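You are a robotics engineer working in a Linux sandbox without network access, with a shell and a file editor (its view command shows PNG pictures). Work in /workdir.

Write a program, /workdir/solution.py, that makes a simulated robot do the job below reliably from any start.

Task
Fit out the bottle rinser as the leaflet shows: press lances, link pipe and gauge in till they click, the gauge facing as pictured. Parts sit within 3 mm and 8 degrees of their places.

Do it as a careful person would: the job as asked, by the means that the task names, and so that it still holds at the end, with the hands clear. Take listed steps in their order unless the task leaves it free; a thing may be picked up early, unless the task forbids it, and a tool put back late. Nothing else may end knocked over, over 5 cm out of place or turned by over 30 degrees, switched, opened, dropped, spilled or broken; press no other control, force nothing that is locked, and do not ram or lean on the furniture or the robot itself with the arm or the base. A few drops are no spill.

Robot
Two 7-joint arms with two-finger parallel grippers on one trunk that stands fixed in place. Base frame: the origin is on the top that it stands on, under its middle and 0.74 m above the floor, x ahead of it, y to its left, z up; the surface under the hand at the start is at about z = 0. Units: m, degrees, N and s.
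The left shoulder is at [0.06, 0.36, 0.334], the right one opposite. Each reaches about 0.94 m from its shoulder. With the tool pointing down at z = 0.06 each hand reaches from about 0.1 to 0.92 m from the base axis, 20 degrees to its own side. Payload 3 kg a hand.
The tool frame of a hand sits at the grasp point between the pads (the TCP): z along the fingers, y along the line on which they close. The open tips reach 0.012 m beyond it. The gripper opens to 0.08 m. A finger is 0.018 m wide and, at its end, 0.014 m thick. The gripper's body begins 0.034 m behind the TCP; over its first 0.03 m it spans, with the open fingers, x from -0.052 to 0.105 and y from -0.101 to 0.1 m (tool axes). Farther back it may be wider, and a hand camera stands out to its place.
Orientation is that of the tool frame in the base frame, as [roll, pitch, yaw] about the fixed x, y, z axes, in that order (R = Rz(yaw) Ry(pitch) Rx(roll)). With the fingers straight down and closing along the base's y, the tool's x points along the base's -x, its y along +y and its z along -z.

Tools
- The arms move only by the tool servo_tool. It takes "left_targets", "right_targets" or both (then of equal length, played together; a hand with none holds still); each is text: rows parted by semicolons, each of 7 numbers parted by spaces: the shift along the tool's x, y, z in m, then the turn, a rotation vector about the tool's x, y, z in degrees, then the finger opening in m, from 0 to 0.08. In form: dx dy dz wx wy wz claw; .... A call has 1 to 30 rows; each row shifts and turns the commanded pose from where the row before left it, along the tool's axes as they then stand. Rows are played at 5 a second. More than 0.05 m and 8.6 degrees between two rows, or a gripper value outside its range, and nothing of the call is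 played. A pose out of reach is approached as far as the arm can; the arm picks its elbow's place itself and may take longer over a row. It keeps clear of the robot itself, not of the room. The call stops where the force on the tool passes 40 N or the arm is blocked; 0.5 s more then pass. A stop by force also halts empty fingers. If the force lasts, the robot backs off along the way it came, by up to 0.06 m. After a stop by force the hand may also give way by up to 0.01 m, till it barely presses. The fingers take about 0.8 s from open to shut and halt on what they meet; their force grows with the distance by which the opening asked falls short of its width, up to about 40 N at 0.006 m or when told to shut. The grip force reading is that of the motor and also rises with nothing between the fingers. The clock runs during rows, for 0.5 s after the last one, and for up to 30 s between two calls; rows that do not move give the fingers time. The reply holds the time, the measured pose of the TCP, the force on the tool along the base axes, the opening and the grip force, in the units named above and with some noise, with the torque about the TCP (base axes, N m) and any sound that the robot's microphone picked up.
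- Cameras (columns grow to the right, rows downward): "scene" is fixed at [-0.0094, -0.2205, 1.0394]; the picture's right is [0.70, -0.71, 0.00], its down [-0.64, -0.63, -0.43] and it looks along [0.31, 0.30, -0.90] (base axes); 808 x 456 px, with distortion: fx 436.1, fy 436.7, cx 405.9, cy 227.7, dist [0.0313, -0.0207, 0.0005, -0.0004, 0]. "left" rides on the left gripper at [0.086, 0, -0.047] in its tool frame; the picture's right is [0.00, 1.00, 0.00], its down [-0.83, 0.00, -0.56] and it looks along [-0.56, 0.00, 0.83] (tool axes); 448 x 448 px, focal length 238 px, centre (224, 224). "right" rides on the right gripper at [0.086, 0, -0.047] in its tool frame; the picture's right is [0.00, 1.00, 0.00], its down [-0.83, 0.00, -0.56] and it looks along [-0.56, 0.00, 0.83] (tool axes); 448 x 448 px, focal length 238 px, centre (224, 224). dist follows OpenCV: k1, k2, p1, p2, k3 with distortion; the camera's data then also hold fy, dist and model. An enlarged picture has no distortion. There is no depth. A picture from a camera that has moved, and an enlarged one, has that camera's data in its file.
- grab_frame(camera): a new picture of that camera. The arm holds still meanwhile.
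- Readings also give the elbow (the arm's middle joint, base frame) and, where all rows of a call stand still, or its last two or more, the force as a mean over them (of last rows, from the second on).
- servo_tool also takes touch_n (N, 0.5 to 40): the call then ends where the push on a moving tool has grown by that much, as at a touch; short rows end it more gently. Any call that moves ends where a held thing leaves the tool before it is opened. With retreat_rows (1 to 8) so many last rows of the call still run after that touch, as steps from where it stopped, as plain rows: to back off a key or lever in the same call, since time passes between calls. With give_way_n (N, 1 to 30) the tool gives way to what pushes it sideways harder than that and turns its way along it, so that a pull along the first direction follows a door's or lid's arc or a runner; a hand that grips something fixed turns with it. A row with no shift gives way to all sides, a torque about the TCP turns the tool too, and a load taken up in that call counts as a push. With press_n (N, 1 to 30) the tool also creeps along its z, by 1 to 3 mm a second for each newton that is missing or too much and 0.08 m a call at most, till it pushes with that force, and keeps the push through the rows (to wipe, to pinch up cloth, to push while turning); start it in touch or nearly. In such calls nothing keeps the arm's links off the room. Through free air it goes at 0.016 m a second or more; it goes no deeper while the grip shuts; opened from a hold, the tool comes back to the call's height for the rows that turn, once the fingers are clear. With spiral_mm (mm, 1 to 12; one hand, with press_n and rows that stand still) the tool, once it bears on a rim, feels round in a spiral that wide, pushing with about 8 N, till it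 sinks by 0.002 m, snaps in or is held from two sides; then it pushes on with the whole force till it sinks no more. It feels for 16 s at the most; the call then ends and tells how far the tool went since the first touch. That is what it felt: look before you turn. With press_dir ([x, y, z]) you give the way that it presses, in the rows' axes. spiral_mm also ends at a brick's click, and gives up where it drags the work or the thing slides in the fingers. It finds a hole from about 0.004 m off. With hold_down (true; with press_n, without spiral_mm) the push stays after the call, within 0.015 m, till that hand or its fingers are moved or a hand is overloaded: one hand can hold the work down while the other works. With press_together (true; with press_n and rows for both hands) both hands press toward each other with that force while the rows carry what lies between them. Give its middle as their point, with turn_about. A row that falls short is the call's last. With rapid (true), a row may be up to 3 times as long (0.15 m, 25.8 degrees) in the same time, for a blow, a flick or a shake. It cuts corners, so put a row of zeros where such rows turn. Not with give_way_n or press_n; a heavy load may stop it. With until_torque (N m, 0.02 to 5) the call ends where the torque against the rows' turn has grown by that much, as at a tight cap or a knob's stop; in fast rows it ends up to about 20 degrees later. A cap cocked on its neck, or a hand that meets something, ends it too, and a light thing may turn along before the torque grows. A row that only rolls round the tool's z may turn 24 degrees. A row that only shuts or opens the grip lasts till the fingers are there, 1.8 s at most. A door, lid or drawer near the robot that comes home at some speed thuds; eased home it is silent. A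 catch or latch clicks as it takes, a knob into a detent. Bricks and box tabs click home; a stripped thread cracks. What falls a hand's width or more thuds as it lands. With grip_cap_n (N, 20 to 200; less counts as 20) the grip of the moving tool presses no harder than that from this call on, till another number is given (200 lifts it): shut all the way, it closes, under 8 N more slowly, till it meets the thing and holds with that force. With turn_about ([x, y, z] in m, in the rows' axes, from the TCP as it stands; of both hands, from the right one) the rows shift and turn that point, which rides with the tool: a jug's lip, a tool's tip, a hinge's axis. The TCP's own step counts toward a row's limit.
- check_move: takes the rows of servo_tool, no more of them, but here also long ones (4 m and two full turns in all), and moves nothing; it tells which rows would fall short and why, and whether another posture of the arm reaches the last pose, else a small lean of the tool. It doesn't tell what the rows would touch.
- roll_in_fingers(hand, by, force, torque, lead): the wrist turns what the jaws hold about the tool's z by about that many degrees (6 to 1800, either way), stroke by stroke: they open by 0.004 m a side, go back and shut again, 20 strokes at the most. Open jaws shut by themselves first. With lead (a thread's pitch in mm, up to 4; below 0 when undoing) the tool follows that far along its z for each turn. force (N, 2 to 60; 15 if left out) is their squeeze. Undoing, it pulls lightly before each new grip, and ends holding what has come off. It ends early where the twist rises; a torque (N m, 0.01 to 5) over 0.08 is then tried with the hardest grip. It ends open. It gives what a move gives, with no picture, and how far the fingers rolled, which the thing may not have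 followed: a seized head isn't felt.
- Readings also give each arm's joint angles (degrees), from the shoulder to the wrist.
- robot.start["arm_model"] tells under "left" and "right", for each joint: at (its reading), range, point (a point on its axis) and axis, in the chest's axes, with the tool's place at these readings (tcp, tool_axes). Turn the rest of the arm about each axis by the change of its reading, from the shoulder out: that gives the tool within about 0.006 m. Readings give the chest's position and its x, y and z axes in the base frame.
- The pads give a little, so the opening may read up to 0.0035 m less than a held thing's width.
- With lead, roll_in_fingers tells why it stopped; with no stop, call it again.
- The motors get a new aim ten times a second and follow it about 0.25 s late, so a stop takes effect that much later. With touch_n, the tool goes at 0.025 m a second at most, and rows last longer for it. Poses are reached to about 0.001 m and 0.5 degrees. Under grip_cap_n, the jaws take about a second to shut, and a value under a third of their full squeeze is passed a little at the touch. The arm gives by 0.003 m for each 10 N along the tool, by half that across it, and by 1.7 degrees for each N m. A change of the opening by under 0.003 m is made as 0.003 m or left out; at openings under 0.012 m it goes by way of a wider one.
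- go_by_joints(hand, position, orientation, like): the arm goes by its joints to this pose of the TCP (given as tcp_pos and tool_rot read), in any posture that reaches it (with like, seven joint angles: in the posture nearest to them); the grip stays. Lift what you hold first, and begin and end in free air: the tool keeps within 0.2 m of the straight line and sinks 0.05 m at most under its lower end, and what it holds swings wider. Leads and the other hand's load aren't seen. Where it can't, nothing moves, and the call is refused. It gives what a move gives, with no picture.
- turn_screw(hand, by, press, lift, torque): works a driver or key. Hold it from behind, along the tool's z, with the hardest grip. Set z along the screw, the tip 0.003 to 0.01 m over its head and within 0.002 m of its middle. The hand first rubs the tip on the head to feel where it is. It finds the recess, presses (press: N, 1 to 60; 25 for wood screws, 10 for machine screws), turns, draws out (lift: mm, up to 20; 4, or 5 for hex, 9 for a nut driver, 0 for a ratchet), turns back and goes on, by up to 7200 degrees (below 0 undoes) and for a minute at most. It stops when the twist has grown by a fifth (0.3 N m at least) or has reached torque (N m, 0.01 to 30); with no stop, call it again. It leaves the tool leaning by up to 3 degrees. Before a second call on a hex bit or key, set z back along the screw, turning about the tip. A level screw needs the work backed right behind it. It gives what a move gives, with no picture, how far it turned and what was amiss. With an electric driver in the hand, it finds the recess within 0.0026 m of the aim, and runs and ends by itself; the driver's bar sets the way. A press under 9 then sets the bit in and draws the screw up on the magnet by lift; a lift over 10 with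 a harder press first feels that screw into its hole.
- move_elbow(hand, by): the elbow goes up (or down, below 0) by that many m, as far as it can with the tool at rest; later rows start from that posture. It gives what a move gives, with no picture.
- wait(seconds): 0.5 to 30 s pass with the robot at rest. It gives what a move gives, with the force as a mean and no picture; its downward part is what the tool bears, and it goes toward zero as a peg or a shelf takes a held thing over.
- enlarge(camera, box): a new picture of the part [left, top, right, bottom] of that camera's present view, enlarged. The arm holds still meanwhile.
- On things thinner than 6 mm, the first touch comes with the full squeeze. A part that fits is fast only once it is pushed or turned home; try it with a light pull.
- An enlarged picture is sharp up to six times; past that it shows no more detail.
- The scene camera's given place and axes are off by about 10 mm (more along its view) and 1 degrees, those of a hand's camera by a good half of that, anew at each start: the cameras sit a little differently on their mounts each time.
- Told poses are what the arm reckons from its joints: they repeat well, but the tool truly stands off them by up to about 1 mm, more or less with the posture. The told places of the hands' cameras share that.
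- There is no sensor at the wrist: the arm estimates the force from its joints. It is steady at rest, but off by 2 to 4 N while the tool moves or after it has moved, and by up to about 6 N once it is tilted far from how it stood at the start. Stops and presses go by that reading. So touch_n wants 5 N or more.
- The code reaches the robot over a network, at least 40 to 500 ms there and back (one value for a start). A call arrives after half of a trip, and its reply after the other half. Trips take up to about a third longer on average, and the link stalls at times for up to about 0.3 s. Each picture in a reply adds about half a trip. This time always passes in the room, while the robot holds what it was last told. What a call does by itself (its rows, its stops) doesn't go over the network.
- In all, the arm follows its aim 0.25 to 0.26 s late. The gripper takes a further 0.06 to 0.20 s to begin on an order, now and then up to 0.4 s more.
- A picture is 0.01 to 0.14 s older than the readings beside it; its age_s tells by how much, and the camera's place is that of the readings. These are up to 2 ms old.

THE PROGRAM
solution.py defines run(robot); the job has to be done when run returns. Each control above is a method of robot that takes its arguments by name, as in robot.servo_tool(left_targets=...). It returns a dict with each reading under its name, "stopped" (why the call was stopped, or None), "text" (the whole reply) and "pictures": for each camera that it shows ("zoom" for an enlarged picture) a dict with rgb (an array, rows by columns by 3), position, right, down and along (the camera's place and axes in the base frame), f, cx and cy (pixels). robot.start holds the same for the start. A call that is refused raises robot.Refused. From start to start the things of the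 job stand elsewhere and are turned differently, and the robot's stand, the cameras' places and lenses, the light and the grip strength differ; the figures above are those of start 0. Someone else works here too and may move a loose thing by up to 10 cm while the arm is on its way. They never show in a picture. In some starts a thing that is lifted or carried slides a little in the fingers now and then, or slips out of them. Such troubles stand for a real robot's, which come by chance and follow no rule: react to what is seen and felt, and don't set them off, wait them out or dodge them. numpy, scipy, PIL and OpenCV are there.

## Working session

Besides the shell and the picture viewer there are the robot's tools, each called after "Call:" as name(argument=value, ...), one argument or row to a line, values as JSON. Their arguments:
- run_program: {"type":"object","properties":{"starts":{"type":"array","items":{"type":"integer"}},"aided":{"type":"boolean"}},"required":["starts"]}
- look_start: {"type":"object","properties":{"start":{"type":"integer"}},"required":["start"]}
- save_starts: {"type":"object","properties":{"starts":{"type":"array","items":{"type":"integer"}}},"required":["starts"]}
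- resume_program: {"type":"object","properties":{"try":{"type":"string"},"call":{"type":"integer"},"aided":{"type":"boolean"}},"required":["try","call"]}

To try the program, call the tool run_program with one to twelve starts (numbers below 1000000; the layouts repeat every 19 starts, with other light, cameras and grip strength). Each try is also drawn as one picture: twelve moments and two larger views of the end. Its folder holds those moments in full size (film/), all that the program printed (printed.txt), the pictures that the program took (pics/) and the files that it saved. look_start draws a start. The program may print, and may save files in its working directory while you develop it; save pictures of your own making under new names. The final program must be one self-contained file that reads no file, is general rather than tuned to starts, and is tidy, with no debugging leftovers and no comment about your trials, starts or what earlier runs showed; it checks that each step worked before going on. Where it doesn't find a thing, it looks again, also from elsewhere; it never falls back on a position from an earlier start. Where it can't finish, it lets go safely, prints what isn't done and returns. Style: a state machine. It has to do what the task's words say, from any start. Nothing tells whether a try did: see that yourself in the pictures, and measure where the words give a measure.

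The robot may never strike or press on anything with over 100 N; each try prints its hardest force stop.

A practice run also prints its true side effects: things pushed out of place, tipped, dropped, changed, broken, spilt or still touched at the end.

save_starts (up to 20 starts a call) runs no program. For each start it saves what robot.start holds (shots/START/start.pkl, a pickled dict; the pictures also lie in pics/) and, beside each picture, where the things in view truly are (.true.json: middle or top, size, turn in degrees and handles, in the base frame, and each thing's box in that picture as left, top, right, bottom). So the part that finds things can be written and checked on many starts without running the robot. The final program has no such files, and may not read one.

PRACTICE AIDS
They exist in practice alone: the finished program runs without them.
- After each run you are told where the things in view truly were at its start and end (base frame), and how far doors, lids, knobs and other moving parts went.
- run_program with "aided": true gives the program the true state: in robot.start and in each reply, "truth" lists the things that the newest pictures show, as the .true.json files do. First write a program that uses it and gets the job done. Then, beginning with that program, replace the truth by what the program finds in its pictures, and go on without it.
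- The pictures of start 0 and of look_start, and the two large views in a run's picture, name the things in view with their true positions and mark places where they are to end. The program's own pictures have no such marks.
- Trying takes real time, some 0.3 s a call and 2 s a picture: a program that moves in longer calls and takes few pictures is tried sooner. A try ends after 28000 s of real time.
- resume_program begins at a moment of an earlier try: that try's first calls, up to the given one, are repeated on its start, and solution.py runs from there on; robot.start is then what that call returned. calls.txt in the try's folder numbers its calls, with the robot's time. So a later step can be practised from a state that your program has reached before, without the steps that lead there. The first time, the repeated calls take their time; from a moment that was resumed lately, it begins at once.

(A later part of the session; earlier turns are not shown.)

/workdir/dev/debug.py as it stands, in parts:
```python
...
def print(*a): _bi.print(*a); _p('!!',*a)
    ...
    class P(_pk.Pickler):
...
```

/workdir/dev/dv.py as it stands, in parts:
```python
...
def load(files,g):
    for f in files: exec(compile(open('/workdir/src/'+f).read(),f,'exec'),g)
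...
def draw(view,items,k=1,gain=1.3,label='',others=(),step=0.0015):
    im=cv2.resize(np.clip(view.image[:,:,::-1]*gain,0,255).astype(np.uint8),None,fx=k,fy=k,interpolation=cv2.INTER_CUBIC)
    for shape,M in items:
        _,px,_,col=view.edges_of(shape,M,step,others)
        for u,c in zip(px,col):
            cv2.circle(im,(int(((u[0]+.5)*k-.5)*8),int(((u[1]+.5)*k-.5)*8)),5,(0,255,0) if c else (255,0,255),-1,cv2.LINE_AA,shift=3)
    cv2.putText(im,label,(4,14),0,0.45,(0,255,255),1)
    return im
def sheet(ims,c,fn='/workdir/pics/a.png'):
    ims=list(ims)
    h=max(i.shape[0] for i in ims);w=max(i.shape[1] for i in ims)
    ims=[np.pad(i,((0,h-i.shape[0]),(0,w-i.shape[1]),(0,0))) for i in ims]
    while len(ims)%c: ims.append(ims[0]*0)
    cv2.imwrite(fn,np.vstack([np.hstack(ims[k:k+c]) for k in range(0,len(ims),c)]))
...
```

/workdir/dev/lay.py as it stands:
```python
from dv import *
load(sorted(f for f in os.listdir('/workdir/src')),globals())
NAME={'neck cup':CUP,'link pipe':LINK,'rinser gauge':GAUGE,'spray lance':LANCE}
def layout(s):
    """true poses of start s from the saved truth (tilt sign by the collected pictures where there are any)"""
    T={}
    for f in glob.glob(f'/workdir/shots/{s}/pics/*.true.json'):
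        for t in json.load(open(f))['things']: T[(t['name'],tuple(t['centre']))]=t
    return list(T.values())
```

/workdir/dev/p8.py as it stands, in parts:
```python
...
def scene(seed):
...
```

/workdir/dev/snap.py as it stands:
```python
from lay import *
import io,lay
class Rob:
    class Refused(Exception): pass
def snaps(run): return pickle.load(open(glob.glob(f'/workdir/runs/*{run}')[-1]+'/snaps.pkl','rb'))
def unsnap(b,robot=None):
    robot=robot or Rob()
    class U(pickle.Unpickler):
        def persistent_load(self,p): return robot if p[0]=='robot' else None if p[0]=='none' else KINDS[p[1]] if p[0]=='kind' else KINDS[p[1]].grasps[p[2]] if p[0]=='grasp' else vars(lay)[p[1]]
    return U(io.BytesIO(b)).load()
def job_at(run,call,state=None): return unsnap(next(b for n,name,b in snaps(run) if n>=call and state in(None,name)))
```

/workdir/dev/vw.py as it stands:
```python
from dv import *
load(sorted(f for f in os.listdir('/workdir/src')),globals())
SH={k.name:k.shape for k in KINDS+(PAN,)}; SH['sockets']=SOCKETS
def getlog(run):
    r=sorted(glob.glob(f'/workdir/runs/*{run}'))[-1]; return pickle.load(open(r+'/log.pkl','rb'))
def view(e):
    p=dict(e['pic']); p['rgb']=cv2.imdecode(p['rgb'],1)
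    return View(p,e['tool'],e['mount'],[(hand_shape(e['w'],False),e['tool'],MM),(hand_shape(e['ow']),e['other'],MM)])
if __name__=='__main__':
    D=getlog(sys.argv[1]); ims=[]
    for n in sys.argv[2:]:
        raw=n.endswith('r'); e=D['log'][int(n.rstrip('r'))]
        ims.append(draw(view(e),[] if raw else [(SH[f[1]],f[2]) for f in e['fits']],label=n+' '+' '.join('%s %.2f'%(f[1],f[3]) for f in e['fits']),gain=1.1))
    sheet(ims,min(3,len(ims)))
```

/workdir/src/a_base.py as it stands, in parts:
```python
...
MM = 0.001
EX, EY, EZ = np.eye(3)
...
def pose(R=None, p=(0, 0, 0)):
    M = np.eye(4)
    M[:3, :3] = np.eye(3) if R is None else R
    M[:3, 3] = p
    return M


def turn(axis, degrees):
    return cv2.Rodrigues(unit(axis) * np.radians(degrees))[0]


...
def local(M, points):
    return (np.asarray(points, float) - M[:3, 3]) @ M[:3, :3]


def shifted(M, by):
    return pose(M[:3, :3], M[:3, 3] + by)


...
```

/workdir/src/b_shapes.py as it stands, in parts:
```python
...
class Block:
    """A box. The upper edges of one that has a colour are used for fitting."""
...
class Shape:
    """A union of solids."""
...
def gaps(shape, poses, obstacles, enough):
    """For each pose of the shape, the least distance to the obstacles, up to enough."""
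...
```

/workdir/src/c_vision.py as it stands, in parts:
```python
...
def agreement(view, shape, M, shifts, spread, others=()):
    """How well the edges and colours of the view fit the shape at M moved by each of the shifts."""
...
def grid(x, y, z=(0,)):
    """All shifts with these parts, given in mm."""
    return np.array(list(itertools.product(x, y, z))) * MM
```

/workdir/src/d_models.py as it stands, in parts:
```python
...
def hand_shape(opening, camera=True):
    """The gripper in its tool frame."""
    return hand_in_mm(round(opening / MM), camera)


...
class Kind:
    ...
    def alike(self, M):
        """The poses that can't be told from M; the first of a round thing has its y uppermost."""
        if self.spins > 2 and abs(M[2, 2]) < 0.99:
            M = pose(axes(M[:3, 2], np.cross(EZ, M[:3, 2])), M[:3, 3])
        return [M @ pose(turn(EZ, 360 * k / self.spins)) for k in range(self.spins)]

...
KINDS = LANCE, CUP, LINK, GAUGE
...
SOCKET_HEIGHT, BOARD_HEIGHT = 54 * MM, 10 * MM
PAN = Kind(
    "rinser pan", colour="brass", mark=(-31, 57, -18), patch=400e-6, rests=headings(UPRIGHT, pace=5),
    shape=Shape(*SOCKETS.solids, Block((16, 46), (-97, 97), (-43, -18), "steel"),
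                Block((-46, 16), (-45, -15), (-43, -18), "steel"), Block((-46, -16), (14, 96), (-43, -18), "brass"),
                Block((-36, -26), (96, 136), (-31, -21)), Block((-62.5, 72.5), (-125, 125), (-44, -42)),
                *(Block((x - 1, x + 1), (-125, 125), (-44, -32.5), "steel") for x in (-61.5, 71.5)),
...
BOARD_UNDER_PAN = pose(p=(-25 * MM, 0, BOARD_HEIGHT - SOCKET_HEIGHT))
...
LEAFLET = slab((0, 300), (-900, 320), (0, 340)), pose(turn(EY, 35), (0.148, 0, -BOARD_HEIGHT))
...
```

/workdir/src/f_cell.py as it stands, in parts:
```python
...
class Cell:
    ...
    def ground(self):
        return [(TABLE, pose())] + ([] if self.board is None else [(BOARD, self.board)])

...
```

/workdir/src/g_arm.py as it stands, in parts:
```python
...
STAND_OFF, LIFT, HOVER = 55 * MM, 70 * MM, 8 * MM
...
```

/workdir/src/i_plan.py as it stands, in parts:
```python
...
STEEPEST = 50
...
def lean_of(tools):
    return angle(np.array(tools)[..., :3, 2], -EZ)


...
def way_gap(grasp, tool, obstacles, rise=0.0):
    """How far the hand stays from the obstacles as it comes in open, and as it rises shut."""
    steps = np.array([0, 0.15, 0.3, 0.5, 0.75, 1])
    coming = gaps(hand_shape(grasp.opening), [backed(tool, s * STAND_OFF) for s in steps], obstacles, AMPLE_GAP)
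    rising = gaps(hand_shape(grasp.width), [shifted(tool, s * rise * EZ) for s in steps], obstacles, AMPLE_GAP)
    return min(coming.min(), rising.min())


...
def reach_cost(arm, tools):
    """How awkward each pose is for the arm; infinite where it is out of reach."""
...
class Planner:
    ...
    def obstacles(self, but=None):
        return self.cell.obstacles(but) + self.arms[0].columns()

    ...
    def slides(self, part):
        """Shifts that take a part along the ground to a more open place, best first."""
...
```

View /workdir/pics/a.png

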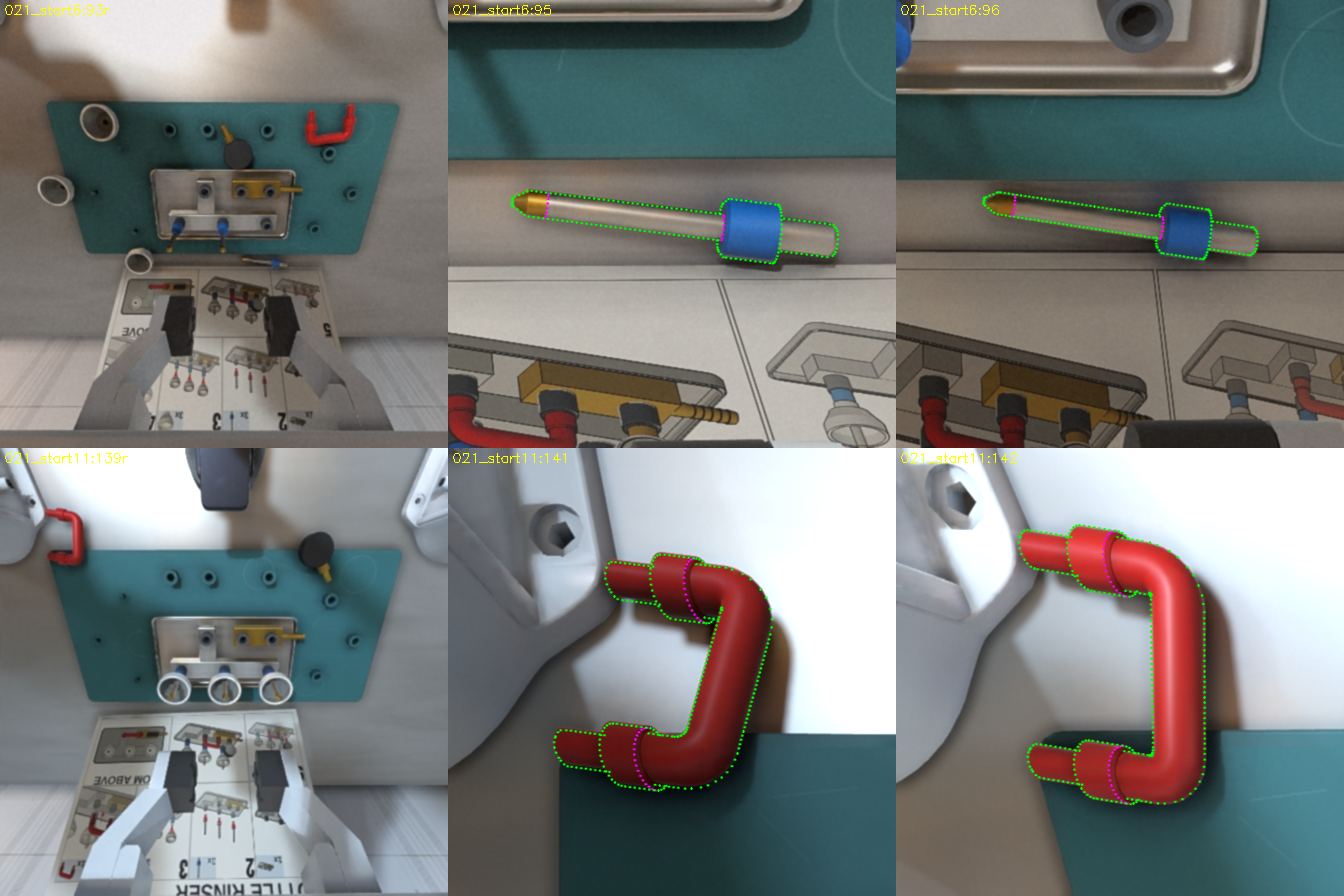

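```bash
cd /workdir/dev && python - <<'E'
import json,glob
for s in (0,6,9):
    for f in glob.glob(f'/workdir/shots/{s}/pics/*scene.true.json'):
        for t in json.load(open(f))['things']:
            if 'leaflet' in t['name'] or 'board' in t['name']: print(s,{k:v for k,v in t.items() if k not in('box',)})
E
cat lf.py; cat > u3.py <<'E'
from snap import *
import lay
NM={id(v):k for k,v in vars(lay).items() if isinstance(v,Shape)}; NM[id(LEAFLET[0])]='LEAF'; NM.update({id(k.shape):k.name for k in KINDS+(PAN,)})
J=job_at(sys.argv[1],int(sys.argv[2]),'nudge'); c=J.cell; P=J.planner; k=J.kind; part=[p for p in c.loose if p.kind is k][0]; R=[]
print(part.middle,local(c.board,part.middle))
for M in k.alike(part.pose):
    for i,g in enumerate(k.grasps):
        T=M@g.tool
        if lean_of(T)>STEEPEST: continue
        w=min((gaps(hand_shape(g.opening),[T],[o],0.01)[0],NM[id(o[0])]) for o in c.ground()+P.obstacles(part))
        R.append((w[0],w[1],i,g,T))
R.sort(key=lambda r:-r[0])
for w,n,i,g,T in R[:14]: print('%.1f'%(w*1000),n,i,g.width,(T[:3,3]*1000).round(),'lean %d'%lean_of(T),'way %.1f'%(1000*way_gap(g,T,P.obstacles(part),LIFT)),[reach_cost(a,[T])[0].round(1) for a in J.arms])
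print([(s*1000).round() for s in P.slides(part)][:5])
E
OMP_NUM_THREADS=1 python u3.py 021_start11 416
```

```text
0 {'name': 'rinser leaflet', 'centre': [0.571, 0.013, 0.133], 'size': [0.42, 0.193, 0.265], 'yaw': -92.0, 'tilt': 0, 'foot_top_z': [0.0, 0.265]}
6 {'name': 'rinser leaflet', 'centre': [0.621, 0.0, 0.133], 'size': [0.42, 0.193, 0.265], 'yaw': -90.0, 'tilt': 0, 'foot_top_z': [0.0, 0.265]}
6 {'name': 'teal work board', 'centre': [0.351, 0.0, 0.013], 'size': [0.56, 0.28, 0.025], 'yaw': -90.0, 'tilt': 0, 'foot_top_z': [0.0, 0.025]}
9 {'name': 'rinser leaflet', 'centre': [0.631, 0.059, 0.133], 'size': [0.42, 0.193, 0.265], 'yaw': -91.0, 'tilt': 0, 'foot_top_z': [0.0, 0.265]}
from lay import *
a=cv2.imread('/workdir/runs/003_start6/pics/009_zoom.png')[100:260,210:370][::-1,::-1]; b=cv2.imread('/workdir/runs/003_start6/pics/011_zoom.png')[10:170,50:210][::-1,::-1]
top=np.hstack([cv2.resize(cv2.convertScaleAbs(x,alpha=1.8),(650,650),interpolation=cv2.INTER_CUBIC) for x in(a,b)])
ims=[]
for s in range(19):
    best=None
    for cam in('scene','left','right'):
        j=json.load(open(f'/workdir/shots/{s}/pics/000_{cam}.true.json')); t=[t for t in j['things'] if t['name']=='rinser leaflet']
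        if t and cam=='scene': b=t[0]['box']; best=cv2.imread(f'/workdir/shots/{s}/pics/000_{cam}.png')[max(0,b[1]):b[3],b[0]:b[2]]
    if best is not None: ims.append(cv2.resize(best,(186,220),interpolation=cv2.INTER_CUBIC))
sheet(ims,7); low=cv2.imread('/workdir/pics/a.png')[:,:1300]
cv2.imwrite('/workdir/pics/a.png',np.vstack([top,low]))
[ 0.0943 -0.2438  0.0129] [-0.1571 -0.2436  0.0031]
-9.3 COLUMN 450 0.017 [ 125. -247.   25.] lean 19 way -9.3 [np.float64(1.1), np.float64(inf)]
-10.0 COLUMN 448 0.017 [ 125. -248.   23.] lean 19 way -10.0 [np.float64(1.1), np.float64(inf)]
-10.1 TABLE 498 0.017 [ 124. -244.   24.] lean 36 way 9.3 [np.float64(inf), np.float64(inf)]
-10.5 TABLE 348 0.017 [ 123. -250.   24.] lean 36 way 3.5 [np.float64(inf), np.float64(inf)]
-10.8 COLUMN 446 0.017 [ 124. -248.   20.] lean 19 way -10.8 [np.float64(1.0), np.float64(inf)]
-10.8 TABLE 198 0.017 [ 123. -255.   23.] lean 36 way -1.5 [np.float64(inf), np.float64(inf)]
-12.1 TABLE 492 0.017 [ 123. -244.   24.] lean 37 way 7.8 [np.float64(inf), np.float64(inf)]
-12.1 TABLE 496 0.017 [ 124. -246.   22.] lean 36 way 7.8 [np.float64(inf), np.float64(inf)]
-12.3 COLUMN 906 0.017 [  62. -237.   15.] lean 32 way -12.3 [np.float64(inf), np.float64(inf)]
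-12.4 TABLE 510 0.017 [ 125. -244.   24.] lean 37 way 9.3 [np.float64(inf), np.float64(inf)]
-12.5 TABLE 342 0.017 [ 122. -250.   24.] lean 37 way 2.0 [np.float64(inf), np.float64(inf)]
-12.5 TABLE 346 0.017 [ 123. -252.   22.] lean 36 way 2.0 [np.float64(inf), np.float64(inf)]
-12.7 TABLE 192 0.017 [ 122. -255.   23.] lean 37 way -3.0 [np.float64(inf), np.float64(inf)]
-12.8 TABLE 196 0.017 [ 122. -257.   21.] lean 36 way -3.0 [np.float64(inf), np.float64(inf)]
[array([53., 53.,  0.]), array([21., 77.,  0.]), array([69., 40.,  0.]), array([35., 61.,  0.]), array([ 0., 80.,  0.])]
```

```bash
cd /workdir/dev && cat > lf2.py <<'E'
from vw import *
SHEET=Shape(Block((-210,210),(0,320),(-3,0),"white"),step=20*MM)
def sheet_pose(board,x,y,yaw): return board@pose(turn(EZ,yaw-90)@turn(EX,54),(x*MM,y*MM,-BOARD_HEIGHT))
def locate_leaflet(board,views):
    shifts,trials=grid(range(-20,21,2),range(-110,111,3)),[]
    for yaw in np.arange(-6,6.1,1):
        M=sheet_pose(board,172,0,yaw)
        score=sum(agreement(v,SHEET,M,shifts,2*MM) for v in views)
        trials.append((score.max(),shifted(M,shifts[score.argmax()])))
    s,M=max(trials,key=lambda t:t[0])
    return M,s/2
ims=[]
for r in sorted(glob.glob('/workdir/runs/02[01]*')+glob.glob('/workdir/runs/01[56]*'))[int(sys.argv[1])::2]:
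    D=pickle.load(open(r+'/log.pkl','rb')); E=[e for e in D['log'] if e['pic']['f']<260][1:3]; V=[view(e) for e in E]
    t=[t for e in D['log'] for t in e['truth'] or [] if 'leaflet' in t['name']][0]; board=D['pan']@BOARD_UNDER_PAN
    t0=time.time(); M,s=locate_leaflet(board,V); yaw=np.degrees(np.arctan2(M[1,0],M[0,0])); mid=M[:3,3]+0.0965*(turn(EZ,yaw+90)@EX)
    print(r[-11:],'%.2f'%s,((mid-t['centre'])[:2]*1000).round(),round(yaw-t['yaw'],1),'%.0fs'%(time.time()-t0))
    if len(ims)<3: ims.append(draw(V[0],[(SHEET,M)]))
if sys.argv[1]=='0': sheet(ims,3)
E
export OMP_NUM_THREADS=1; python lf2.py 0 & python lf2.py 1; wait
```

```text
/015_start3 0.80 [ 1. -3.] -0.1 1s
016_start15 0.77 [2. 9.] -0.6 1s
/016_start2 0.74 [3. 9.] 1.0 1s
/016_start7 0.80 [ 3. -4.] -0.2 1s
/016_start9 0.74 [ 1. -1.] 0.0 1s
020_start13 0.77 [ 2. -2.] 0.8 1s
020_start17 0.69 [-0. -1.] -0.8 1s
/020_start2 0.73 [ 1. -2.] -0.0 1s
/020_start9 0.72 [ 1. -0.] 0.1 1s
021_start11 0.79 [ 1. 10.] 0.1 1s
/021_start6 0.75 [ 3. -5.] 0.0 1s
/015_start0 0.69 [ 2. -4.] 0.0 1s
016_start10 0.81 [ 1. -3.] -0.1 1s
016_start16 0.73 [ 4. -1.] -0.1 1s
/016_start5 0.72 [  3. -15.] -0.1 1s
/016_start8 0.74 [ 2. -2.] 1.0 1s
020_start12 0.63 [-1. -1.] -0.1 1s
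020_start14 0.72 [ 1. 10.] -0.1 1s
020_start18 0.79 [2. 1.] 0.1 1s
/020_start7 0.80 [ 1. -4.] -0.1 1s
/021_start1 0.77 [3. 1.] -1.0 1s
/021_start4 0.76 [ 1. 14.] -0.1 1s
```

View /workdir/pics/a.png

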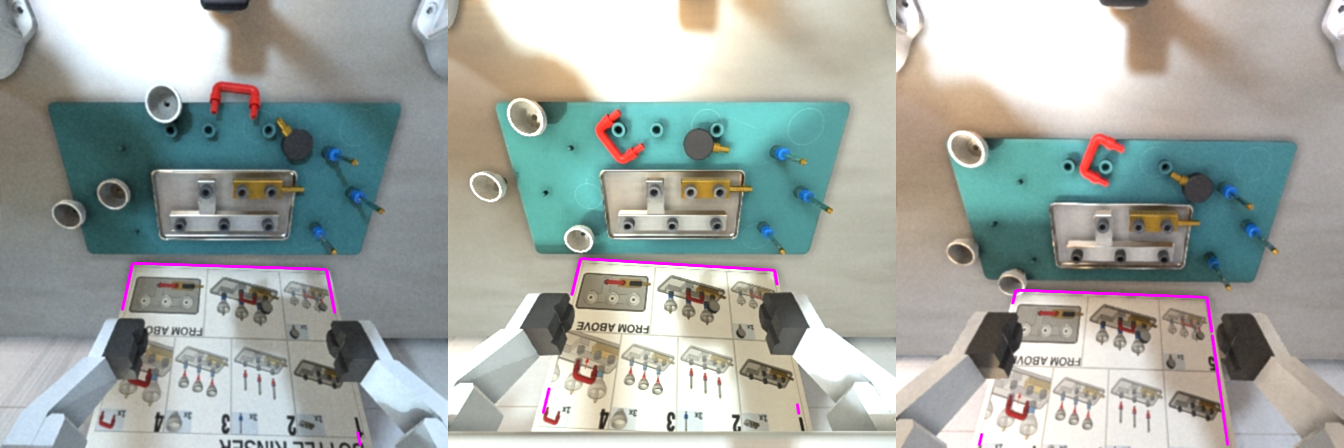

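```bash
cd /workdir; wc -l src/*.py; cat src/a_base.py src/b_shapes.py src/c_vision.py
```

```text
  109 src/a_base.py
  200 src/b_shapes.py
  186 src/c_vision.py
  183 src/d_models.py
   77 src/e_kin.py
   68 src/f_cell.py
  297 src/g_arm.py
  174 src/h_find.py
  217 src/i_plan.py
  362 src/j_job.py
 1873 total
"""Fits out the bottle rinser as its leaflet shows.

Three lances are pressed into the back row of sockets, a neck cup is slid onto each, then the
link pipe and the gauge are pressed into the front row, the dial facing away from the cups.
Things are found by fitting their shapes to the pictures of the hand cameras. A part that lies
the wrong way for its socket is passed from one hand to the other.
"""
import collections
import contextlib
import enum
import functools
import heapq
import itertools
from dataclasses import dataclass

import cv2
import numpy as np
from scipy.ndimage import gaussian_filter1d
from scipy.optimize import least_squares
from scipy.spatial.transform import Rotation

MM = 0.001
EX, EY, EZ = np.eye(3)
HANDS = ("left", "right")


class Trouble(Exception):
    """A step didn't go as planned."""


# ---------------------------------------------------------------- poses

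def unit(v):
    v = np.asarray(v, float)
    return v / (np.linalg.norm(v, axis=-1, keepdims=True) + 1e-12)


def pose(R=None, p=(0, 0, 0)):
    M = np.eye(4)
    M[:3, :3] = np.eye(3) if R is None else R
    M[:3, 3] = p
    return M


def turn(axis, degrees):
    return cv2.Rodrigues(unit(axis) * np.radians(degrees))[0]


def axes(z, x):
    """The rotation with this z axis whose x axis is nearest to x."""
    z = unit(z)
    x = unit(np.asarray(x, float) - np.dot(x, z) * z)
    return np.column_stack([x, np.cross(z, x), z])


def inverse(M):
    return np.linalg.inv(M)


def place(M, points):
    return np.asarray(points, float) @ M[:3, :3].T + M[:3, 3]


def local(M, points):
    return (np.asarray(points, float) - M[:3, 3]) @ M[:3, :3]


def shifted(M, by):
    return pose(M[:3, :3], M[:3, 3] + by)


def backed(M, distance):
    """The tool pose drawn back along the fingers."""
    return shifted(M, -distance * M[:3, 2])


def raised(M, height):
    return shifted(M, max(0, height - M[2, 3]) * EZ)


def small(v):
    """The pose for a shift v[:3] and a rotation vector v[3:]."""
    return pose(cv2.Rodrigues(np.array(v[3:], float))[0], v[:3])


def twist(M):
    return np.r_[M[:3, 3], Rotation.from_matrix(M[:3, :3]).as_rotvec()]


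def angle(a, b):
    return np.degrees(np.arccos(np.clip(np.sum(unit(a) * unit(b), -1), -1, 1)))


def apart(A, B):
    """Distance (m) and angle (degrees) between two poses."""
    v = twist(inverse(A) @ B)
    return np.linalg.norm(v[:3]), np.degrees(np.linalg.norm(v[3:]))


def sweep(A, B, pace, turn_pace, long_way=False):
    """Poses on the straight way from A to B. The z axis swings while the tool spins about it."""
    lean, hinge = angle(A[:3, 2], B[:3, 2]), np.cross(A[:3, 2], B[:3, 2]) + 1e-9 * A[:3, 0]
    rest = (turn(hinge, lean) @ A[:3, :3]).T @ B[:3, :3]
    spin = np.degrees(np.arctan2(rest[1, 0], rest[0, 0]))
    spin -= np.copysign(360, spin) * long_way
    shift = B[:3, 3] - A[:3, 3]
    n = int(max(np.linalg.norm(shift) / pace, np.hypot(lean, spin) / turn_pace)) + 1
    return [pose(turn(hinge, lean * s) @ A[:3, :3] @ turn(EZ, spin * s), A[:3, 3] + s * shift)
            for s in np.arange(1, n + 1) / n]

# ---------------------------------------------------------------- solids (sizes given in mm)

class Turned:
    """A solid of revolution. The profile lists (radius, height, colour of the next face)
    outward along the bottom, up the side and inward along the top."""
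    CELL = 0.25 * MM

    def __init__(self, profile, at=(0, 0, 0), axis=EZ):
        self.rz = np.array([p[:2] for p in profile], float) * MM
        self.colours = [p[2] for p in profile]
        self.frame = pose(axes(axis, EX), np.array(at) * MM)
        self.edges = np.roll(self.rz, -1, 0) - self.rz
        self.normals = unit(self.edges[:, ::-1] * [1, -1])
        self.low = self.rz[:, 1].min() - 4 * MM
        size = ((self.rz.max(0) + 4 * MM - [0, self.low]) / self.CELL).astype(int)
        mask = np.zeros(size[::-1], np.uint8)
        corners = np.round((self.rz - [0, self.low]) / self.CELL * 16).astype(np.int32)
        cv2.fillPoly(mask, [corners], 1, shift=4)
        inner, outer = (cv2.distanceTransform(m, cv2.DIST_L2, 5) for m in (mask, 1 - mask))
        self.field = (outer - np.maximum(inner - 1, 0)) * self.CELL

    def distance(self, points):
        q = local(self.frame, points)
        r, z = np.hypot(q[..., 0], q[..., 1]) / self.CELL, (q[..., 2] - self.low) / self.CELL
        i, j = np.clip(z, 0, self.field.shape[0] - 1), np.minimum(r, self.field.shape[1] - 1)
        return self.field[(i + .5).astype(int), (j + .5).astype(int)] + np.hypot(z - i, r - j) * self.CELL

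    def faces(self):
        return [k for k in range(len(self.rz)) if self.rz[k, 0] + self.edges[k, 0] / 2 > 0]

    def surface(self, step):
        """Points, normals and colours all over the solid."""
        out = []
        for k in self.faces():
            n = max(1, round(np.linalg.norm(self.edges[k]) / step))
            for r, z in self.rz[k] + np.outer((np.arange(n) + .5) / n, self.edges[k]):
                ring = circle(max(6, round(2 * np.pi * r / step)))
                out.append((place(self.frame, ring * r + z * EZ),
                            (ring * self.normals[k, 0] + self.normals[k, 1] * EZ) @ self.frame[:3, :3].T,
                            [self.colours[k]] * len(ring)))
        return out

    def outline(self, eye, step):
        """Points of the edges seen from eye: place, tangent, outward normal, colour inside."""
        eye = local(self.frame, eye)
        out = []
        for k, (r, z) in enumerate(self.rz):
            if r == 0 or not (self.colours[k] and self.colours[k - 1]):
                continue
            ring = circle(max(10, round(2 * np.pi * r / step)))
            points = ring * r + z * EZ
            before, after = (ring * n[0] + n[1] * EZ for n in self.normals[[k - 1, k]])
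            sees_before, sees_after = (np.sum(n * (eye - points), 1) > 0 for n in (before, after))
            bend = self.edges[k - 1, 0] * self.edges[k, 1] - self.edges[k - 1, 1] * self.edges[k, 0]
            rim = (sees_before != sees_after) & (bend > 0)
            marked = self.colours[k] != self.colours[k - 1]
            crease = sees_before & sees_after & (marked or self.normals[k - 1] @ self.normals[k] < 0.2)
            colour = np.where(crease, "", np.where(sees_before, self.colours[k - 1], self.colours[k]))
            keep = rim | crease
            out.append((points[keep], np.cross(EZ, ring[keep]), (before + after)[keep], colour[keep]))
        for k in self.faces():
            (nr, nz), (r, z) = self.normals[k], self.rz[k]
            n = round(np.linalg.norm(self.edges[k]) / step)
            if nr < 0.1 or n == 0 or not self.colours[k]:
                continue
            cosine = (nr * r + nz * (z - eye[2])) / (nr * np.hypot(*eye[:2]) + 1e-12)
            for side in (-1, 1) if abs(cosine) < 0.98 else ():
                a = np.arctan2(eye[1], eye[0]) + side * np.arccos(cosine)
                plane = np.array([[np.cos(a), np.sin(a), 0], EZ])
                points = (self.rz[k] + np.outer((np.arange(n) + .5) / n, self.edges[k])) @ plane
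                out.append((points, np.tile(unit(self.edges[k]) @ plane, (n, 1)),
                            np.tile(self.normals[k] @ plane, (n, 1)), [self.colours[k]] * n))
        R = self.frame[:3, :3]
        return [(place(self.frame, p), t @ R.T, n @ R.T, c) for p, t, n, c in out]


class Tube:
    """A bent pipe along a path."""

    def __init__(self, path, radius, colour):
        self.path, self.radius, self.colour = np.array(path, float) * MM, radius * MM, colour

    def distance(self, points):
        best = np.inf
        for a, b in zip(self.path, self.path[1:]):
            share = np.clip((points - a) @ (b - a) / (np.sum((b - a) ** 2) + 1e-12), 0, 1)
            best = np.minimum(best, np.linalg.norm(points - a - share[..., None] * (b - a), axis=-1))
        return best - self.radius

    def spine(self, step):
        run = np.r_[0, np.cumsum(np.linalg.norm(np.diff(self.path, axis=0), axis=1))]
        n = round(run[-1] / step)
        at = (np.arange(n) + .5) / n * run[-1]
        back, middle, ahead = (np.column_stack([np.interp(at + d, run, c) for c in self.path.T])
                               for d in (-MM, 0, MM))
        return middle, unit(ahead - back)

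    def surface(self, step):
        middle, along = self.spine(step)
        first = unit(np.cross(along, EY))
        normals = [c * first + s * np.cross(along, first)
                   for c, s, _ in circle(max(6, round(2 * np.pi * self.radius / step)))]
        return [(middle + self.radius * n, n, [self.colour] * len(n)) for n in normals]

    def outline(self, eye, step):
        middle, along = self.spine(step)
        toward = (eye - middle) - np.sum((eye - middle) * along, 1)[:, None] * along
        cosine = np.minimum(self.radius / np.linalg.norm(toward, axis=1), 1)[:, None]
        sideways = np.sqrt(1 - cosine ** 2) * np.cross(along, unit(toward))
        normals = [cosine * unit(toward) + side * sideways for side in (-1, 1)]
        return [(middle + self.radius * n, along, n, [self.colour] * len(n)) for n in normals]


class Block:
    """A box. The upper edges of one that has a colour are used for fitting."""

    def __init__(self, x, y, z, colour=""):
        spans = np.array([x, y, z], float) * MM
        self.middle, self.half, self.colour = spans.mean(1), np.ptp(spans, axis=1) / 2, colour

    def distance(self, points):
        q = np.abs(points - self.middle) - self.half
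        return np.linalg.norm(np.maximum(q, 0), axis=-1) + np.minimum(q.max(-1), 0)

    def surface(self, step):
        grid = np.array(list(itertools.product(
            *(np.linspace(-1, 1, int(np.ceil(2 * h / step)) + 1) for h in self.half))))
        grid = grid[np.abs(grid).max(1) == 1]
        flat = np.sum(np.abs(grid) == 1, 1) == 1
        return [(self.middle + grid * self.half, unit(np.trunc(grid)), np.where(flat, self.colour, ""))]

    def outline(self, eye, step):
        out = []
        for way, side in itertools.product((0, 1), (-1, 1)) if self.colour else ():
            along, outward = np.eye(3)[way], side * np.eye(3)[1 - way]
            run = np.arange(2 * MM - self.half[way], self.half[way] - 2 * MM, step)
            points = self.middle + (outward + EZ) * self.half + np.outer(run, along)
            out.append((points, *(np.tile(v, (len(run), 1)) for v in (along, outward + EZ)), [""] * len(run)))
        return out


def circle(n):
    a = np.arange(n) * 2 * np.pi / n
    return np.column_stack([np.cos(a), np.sin(a), np.zeros(n)])


def joined(pieces):
    return [np.concatenate(column) for column in zip(*pieces)]


class Shape:
    """A union of solids."""

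    def __init__(self, *solids, step=3 * MM):
        self.solids = solids
        points, normals, colours = joined([p for s in solids for p in s.surface(step)])
        outer = self.distance(points) > -0.5 * MM
        self.points, self.normals, self.colours = points[outer], normals[outer], colours[outer]
        self.palette = np.unique(self.colours)
        self.middle = (self.points.min(0) + self.points.max(0)) / 2
        self.radius = np.linalg.norm(self.points - self.middle, axis=1).max() + step / 2

    def distance(self, points):
        return np.min([s.distance(points) for s in self.solids], axis=0)

    def hides(self, points, eye, grown=-0.3 * MM):
        """Which of the points lie behind this shape as seen from eye."""
        way = unit(eye - points)
        nearest = np.sum((self.middle - points) * way, 1)
        at = np.maximum(nearest - self.radius, MM)
        end = np.minimum(nearest + self.radius, np.linalg.norm(eye - points, axis=1))
        passes = np.linalg.norm(points + nearest[:, None] * way - self.middle, axis=1) < self.radius
        hidden, open_rays = np.zeros(len(points), bool), np.flatnonzero(passes & (at < end))
        while len(open_rays):
            gap = self.distance(points[open_rays] + at[open_rays, None] * way[open_rays]) - grown
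            hidden[open_rays[gap < 0]] = True
            at[open_rays] += np.maximum(gap, 1.5 * MM)
            open_rays = open_rays[(gap >= 0) & (at[open_rays] < end[open_rays])]
        return hidden

    def outline(self, eye, step):
        columns = joined([p for s in self.solids for p in s.outline(eye, step)])
        seen = ~self.hides(columns[0], eye) & (self.distance(columns[0]) > -0.3 * MM)
        return [c[seen] for c in columns]



def gaps(shape, poses, obstacles, enough):
    """For each pose of the shape, the least distance to the obstacles, up to enough."""
    poses = np.array(poses)
    least = np.full(len(poses), float(enough))
    for other, M in obstacles:
        probe, solid, relative = shape, other, inverse(M) @ poses
        if other.radius < shape.radius:
            probe, solid, relative = other, shape, inverse(relative)
        bound = solid.distance(relative[:, :3] @ np.r_[probe.middle, 1]) - probe.radius
        for k in np.flatnonzero((bound < least) & (least > 0)):
            least[k] = min(least[k], solid.distance(place(relative[k], probe.points)).min())
    return least

# ---------------------------------------------------------------- pictures

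class View:
    """A picture of a hand camera. Its place follows the camera's present calibration."""
    BINS = 8

    def __init__(self, picture, tool, mount, blockers=()):
        self.f, self.centre = picture["f"], np.array([picture["cx"], picture["cy"]]) - 0.5
        self.tool, self.mount, self.blockers = tool, mount, list(blockers)
        self.image = cv2.GaussianBlur(picture["rgb"].astype(np.float32), (0, 0), 0.7)
        self.tints = tints(self.image)
        self.responses = {}

    @property
    def camera(self):
        return self.tool @ self.mount

    def project(self, points):
        q = local(self.camera, points)
        depth = np.maximum(q[..., 2], MM)
        return q[..., :2] / depth[..., None] * self.f + self.centre, depth

    def within(self, pixels, margin=2):
        return np.all((pixels > margin) & (pixels < np.array(self.image.shape[1::-1]) - 1 - margin), -1)

    def shows(self, points, others=()):
        """Which points are in the picture and not behind a hand or one of the other things."""
        seen = self.within(self.project(points)[0])
        for shape, M, grown in self.blockers + [(s, M, -0.3 * MM) for s, M in others]:
            seen[seen] = ~shape.hides(local(M, points[seen]), local(M, self.camera[:3, 3]), grown)
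        return seen

    def edges_of(self, shape, M, step, others=()):
        """The shape's visible edges: points (its frame), pixels, outward normals, colours."""
        points, tangents, normals, colours = shape.outline(local(M, self.camera[:3, 3]), step)
        pixels = self.project(place(M, points))[0]
        along, out = (self.project(place(M, points + 0.1 * MM * d))[0] - pixels for d in (tangents, normals))
        across = unit(along[:, ::-1] * [1, -1])
        across *= np.where(np.sum(across * out, 1) < 0, -1, 1)[:, None]
        seen = self.shows(place(M, points), others)
        return points[seen], pixels[seen], across[seen], colours[seen]

    def faces_of(self, shape, M):
        """For each colour, pixels of the shape's faces that are turned to the camera."""
        facing = np.sum(shape.normals * unit(local(M, self.camera[:3, 3]) - shape.points), 1) > 0.5
        points = {colour: shape.points[facing & (shape.colours == colour)] for colour in shape.palette}
        return {colour: self.project(place(M, p[::len(p) // 40 + 1]))[0] for colour, p in points.items() if len(p)}

    def response(self, spread):
        """For each direction, how clearly an edge of that direction passes within spread pixels."""
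        if spread not in self.responses:
            gx, gy = (cv2.Sobel(np.log(self.image + 25), cv2.CV_32F, *d) / 8 for d in ((1, 0), (0, 1)))
            xx, xy, yy = (np.sum(a * b, 2) for a, b in ((gx, gx), (gx, gy), (gy, gy)))
            strength, way = np.sqrt(xx + yy), 0.5 * np.arctan2(2 * xy, xx - yy)
            clear = strength ** 2 / (strength ** 2 + max(0.03, 3 * np.median(strength)) ** 2)
            clear *= strength / (cv2.dilate(strength, np.ones((3, 3))) + 1e-6)
            disc = cv2.getStructuringElement(cv2.MORPH_ELLIPSE, (2 * spread + 1,) * 2)
            self.responses[spread] = np.array(
                [cv2.dilate(clear * np.cos(way - np.pi * k / self.BINS) ** 12, disc) for k in range(self.BINS)],
                np.float16)
        return self.responses[spread]

    def nearest_edges(self, pixels, across, colours, reach):
        """Offsets (pixels) along the normals to the likeliest edges, and how clear those are."""
        pace = max(0.5, reach / 16)
        offsets = np.arange(-np.ceil(reach / pace) - 5, np.ceil(reach / pace) + 6) * pace
        line = pixels[:, None] + offsets[:, None] * across[:, None]
        along = (across[:, ::-1] * [1, -1])[:, None] * 1.5

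        def sample(image):
            return sum(cv2.remap(image, (line + k * along).astype(np.float32), None, cv2.INTER_LINEAR,
                                 borderMode=cv2.BORDER_REPLICATE) for k in (-1, 0, 1)) / 3

        profile = sample(self.image)
        slope = np.linalg.norm(gaussian_filter1d(profile, max(1, 0.7 / pace), axis=1, order=1), axis=2) / pace
        clear = slope / (slope + 0.03 * (profile.mean(2) + 25))
        merit = clear * np.exp(-0.5 * (offsets / reach) ** 2)
        for colour in VIVID:
            rows = colours == colour
            if rows.any():
                tint, k = sample(self.tints[colour])[rows], max(1, round(2 / pace))
                merit[rows] *= 0.4 + 0.6 * np.clip(np.roll(tint, k, 1) - np.roll(tint, -k, 1), -0.5, 1)
        peaks = (slope >= np.roll(slope, 1, 1)) & (slope > np.roll(slope, -1, 1)) & (np.abs(offsets) <= reach)
        best, rows = np.argmax(merit * peaks, 1).clip(1, len(offsets) - 2), np.arange(len(pixels))
        a, b, c = (slope[rows, best + k] for k in (-1, 0, 1))
        found = offsets[best] + pace * np.clip(0.5 * (a - c) / (a - 2 * b + c - 1e-9), -0.5, 0.5)
        return found, peaks[rows, best] * np.clip((clear[rows, best] - 0.25) / 0.45, 0, 1)


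VIVID = ("red", "blue", "brass")


def tints(image):
    """For each colour of the parts, how well each pixel fits it, from 0 to 1."""
    r, g, b = cv2.split(image + 6)
    top, low = np.maximum(np.maximum(r, g), b), np.minimum(np.minimum(r, g), b)

    def ramp(v, zero, one):
        return np.clip((v - zero) / (one - zero), 0, 1).astype(np.float32)

    teal = ramp(1 - r / np.minimum(g, b), 0.12, 0.25) * ramp(b / g, 1.45, 1.25) * ramp(b / g, 0.6, 0.75)
    plain = ramp(1 - low / top, 0.55, 0.35) * (1 - teal)
    level = low / (np.median(g[teal > 0.5]) if np.mean(teal > 0.5) > 0.05 else 100)
    return {"red": ramp(1 - np.maximum(g, b) / r, 0.35, 0.55) * ramp((g - b) / r, 0.25, 0.15),
            "blue": ramp(b / g, 1.25, 1.5) * ramp(1 - r / b, 0.35, 0.5),
            "brass": ramp(1 - b / np.minimum(r, g), 0.3, 0.5) * ramp(g / r, 0.4, 0.55),
            "teal": teal, "white": plain,
            "black": plain * ramp(level, 1.3, 0.9), "dial": plain * ramp(level, 0.7, 1.1)}


def agreement(view, shape, M, shifts, spread, others=()):
    """How well the edges and colours of the view fit the shape at M moved by each of the shifts."""
    anchor = place(M, shape.middle)
    centre, depth = view.project(anchor)
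    moves = view.project(anchor + shifts)[0] - centre

    def mean_of(images, layers, pixels):
        at = np.round(pixels + moves[:, None]).astype(int)
        inside = view.within(at, 0)
        at *= inside[..., None]
        return np.mean(images[layers, at[..., 1], at[..., 0]] * inside, 1, dtype=np.float32)

    _, pixels, across, _ = view.edges_of(shape, M, min(shape.radius / 12, 6 * MM), others)
    if len(pixels) < 15:
        return np.zeros(len(shifts))
    bins = np.round(np.arctan2(across[:, 1], across[:, 0]) / np.pi * view.BINS).astype(int) % view.BINS
    edges = mean_of(view.response(int(np.clip(round(spread * view.f / depth), 1, 8))), bins, pixels)
    colours = [mean_of(view.tints[colour][None], 0, pixels)
               for colour, pixels in view.faces_of(shape, M).items() if colour in view.tints]
    return edges * (0.4 + 0.6 * np.mean(colours, 0)) if colours else edges


def fit(shape, M, views, reaches, others=(), prior=None):
    """Moves the shape till its edges lie on those of the views, looking for them within the reaches (mm).

    Each view may slide a little, as the place of its camera isn't exact. prior is (expected pose,
    frame, tolerances of the six freedoms in that frame). Gives the pose and a score from 0 to 1."""
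    slides, met = np.zeros((len(views), 2)), 0.0
    for reach in np.array(reaches) * MM:
        matches, play = [], []
        for k, view in enumerate(views):
            scale = view.f / view.project(place(M, shape.middle))[1]
            play += [0.2 * MM * scale + 0.0015 * view.f] * 2
            points, pixels, across, colours = view.edges_of(shape, M, max(MM, 3 / scale, reach / 2), others)
            if len(points) > 5:
                pixels, span = pixels + slides[k], max(2.0, reach * scale)
                found, clear = view.nearest_edges(pixels, across, colours, span)
                matches.append((k, points, pixels + found[:, None] * across, across, clear, span,
                                max(1.0, 0.3 * MM * scale)))
        if not matches:
            return M, 0.0
        for squeeze in (1.0, 0.7, 0.5, 0.4):
            frame, hits = prior[1] if prior else pose(p=place(M, shape.middle)), []
            stiffness = np.diag(1 / np.r_[tolerances([10] * 3, [17] * 3), play] ** 2)
            pull = np.r_[np.zeros(6), -slides.ravel() / np.square(play)]
            for k, points, targets, across, clear, span, noise in matches:
                view, world = views[k], place(M, points)
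                pixels, depth = view.project(world)
                miss = np.sum((targets - pixels - slides[k]) * across, 1)
                push = np.column_stack([across * view.f, -np.sum(across * (pixels - view.centre), 1)])
                push = push / depth[:, None] @ view.camera[:3, :3].T @ frame[:3, :3]
                J = np.hstack([push, np.cross(local(frame, world), push), np.kron(np.eye(len(views))[k], across)])
                weight = clear * np.clip(1 - (miss / max(1.3 * span * squeeze, 1.5)) ** 2, 0, 1) ** 2
                weight /= max(noise, span / 3) ** 2 * 4
                stiffness += J.T @ (J * weight[:, None])
                pull += J.T @ (miss * weight)
                hits.append((np.abs(miss) < 1.5 * noise) * np.minimum(2 * clear, 1))
            if prior:
                stiffness[:6, :6] += np.diag(1 / np.square(prior[2]))
                pull[:6] += twist(inverse(frame) @ prior[0] @ inverse(M) @ frame) / np.square(prior[2])
            move = np.linalg.solve(stiffness, pull)
            M = frame @ small(move[:6]) @ inverse(frame) @ M
            slides += move[6:].reshape(-1, 2)
            met = np.concatenate(hits).mean()
    near = grid(*[(-1, 0, 1)] * 3)
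    return M, np.sqrt(met * np.mean([agreement(view, shape, M, near, 0.5 * MM, others).max() for view in views]))


def tolerances(millimetres, degrees):
    return np.r_[np.array(millimetres) * MM, np.radians(degrees)]


def grid(x, y, z=(0,)):
    """All shifts with these parts, given in mm."""
    return np.array(list(itertools.product(x, y, z))) * MM
```

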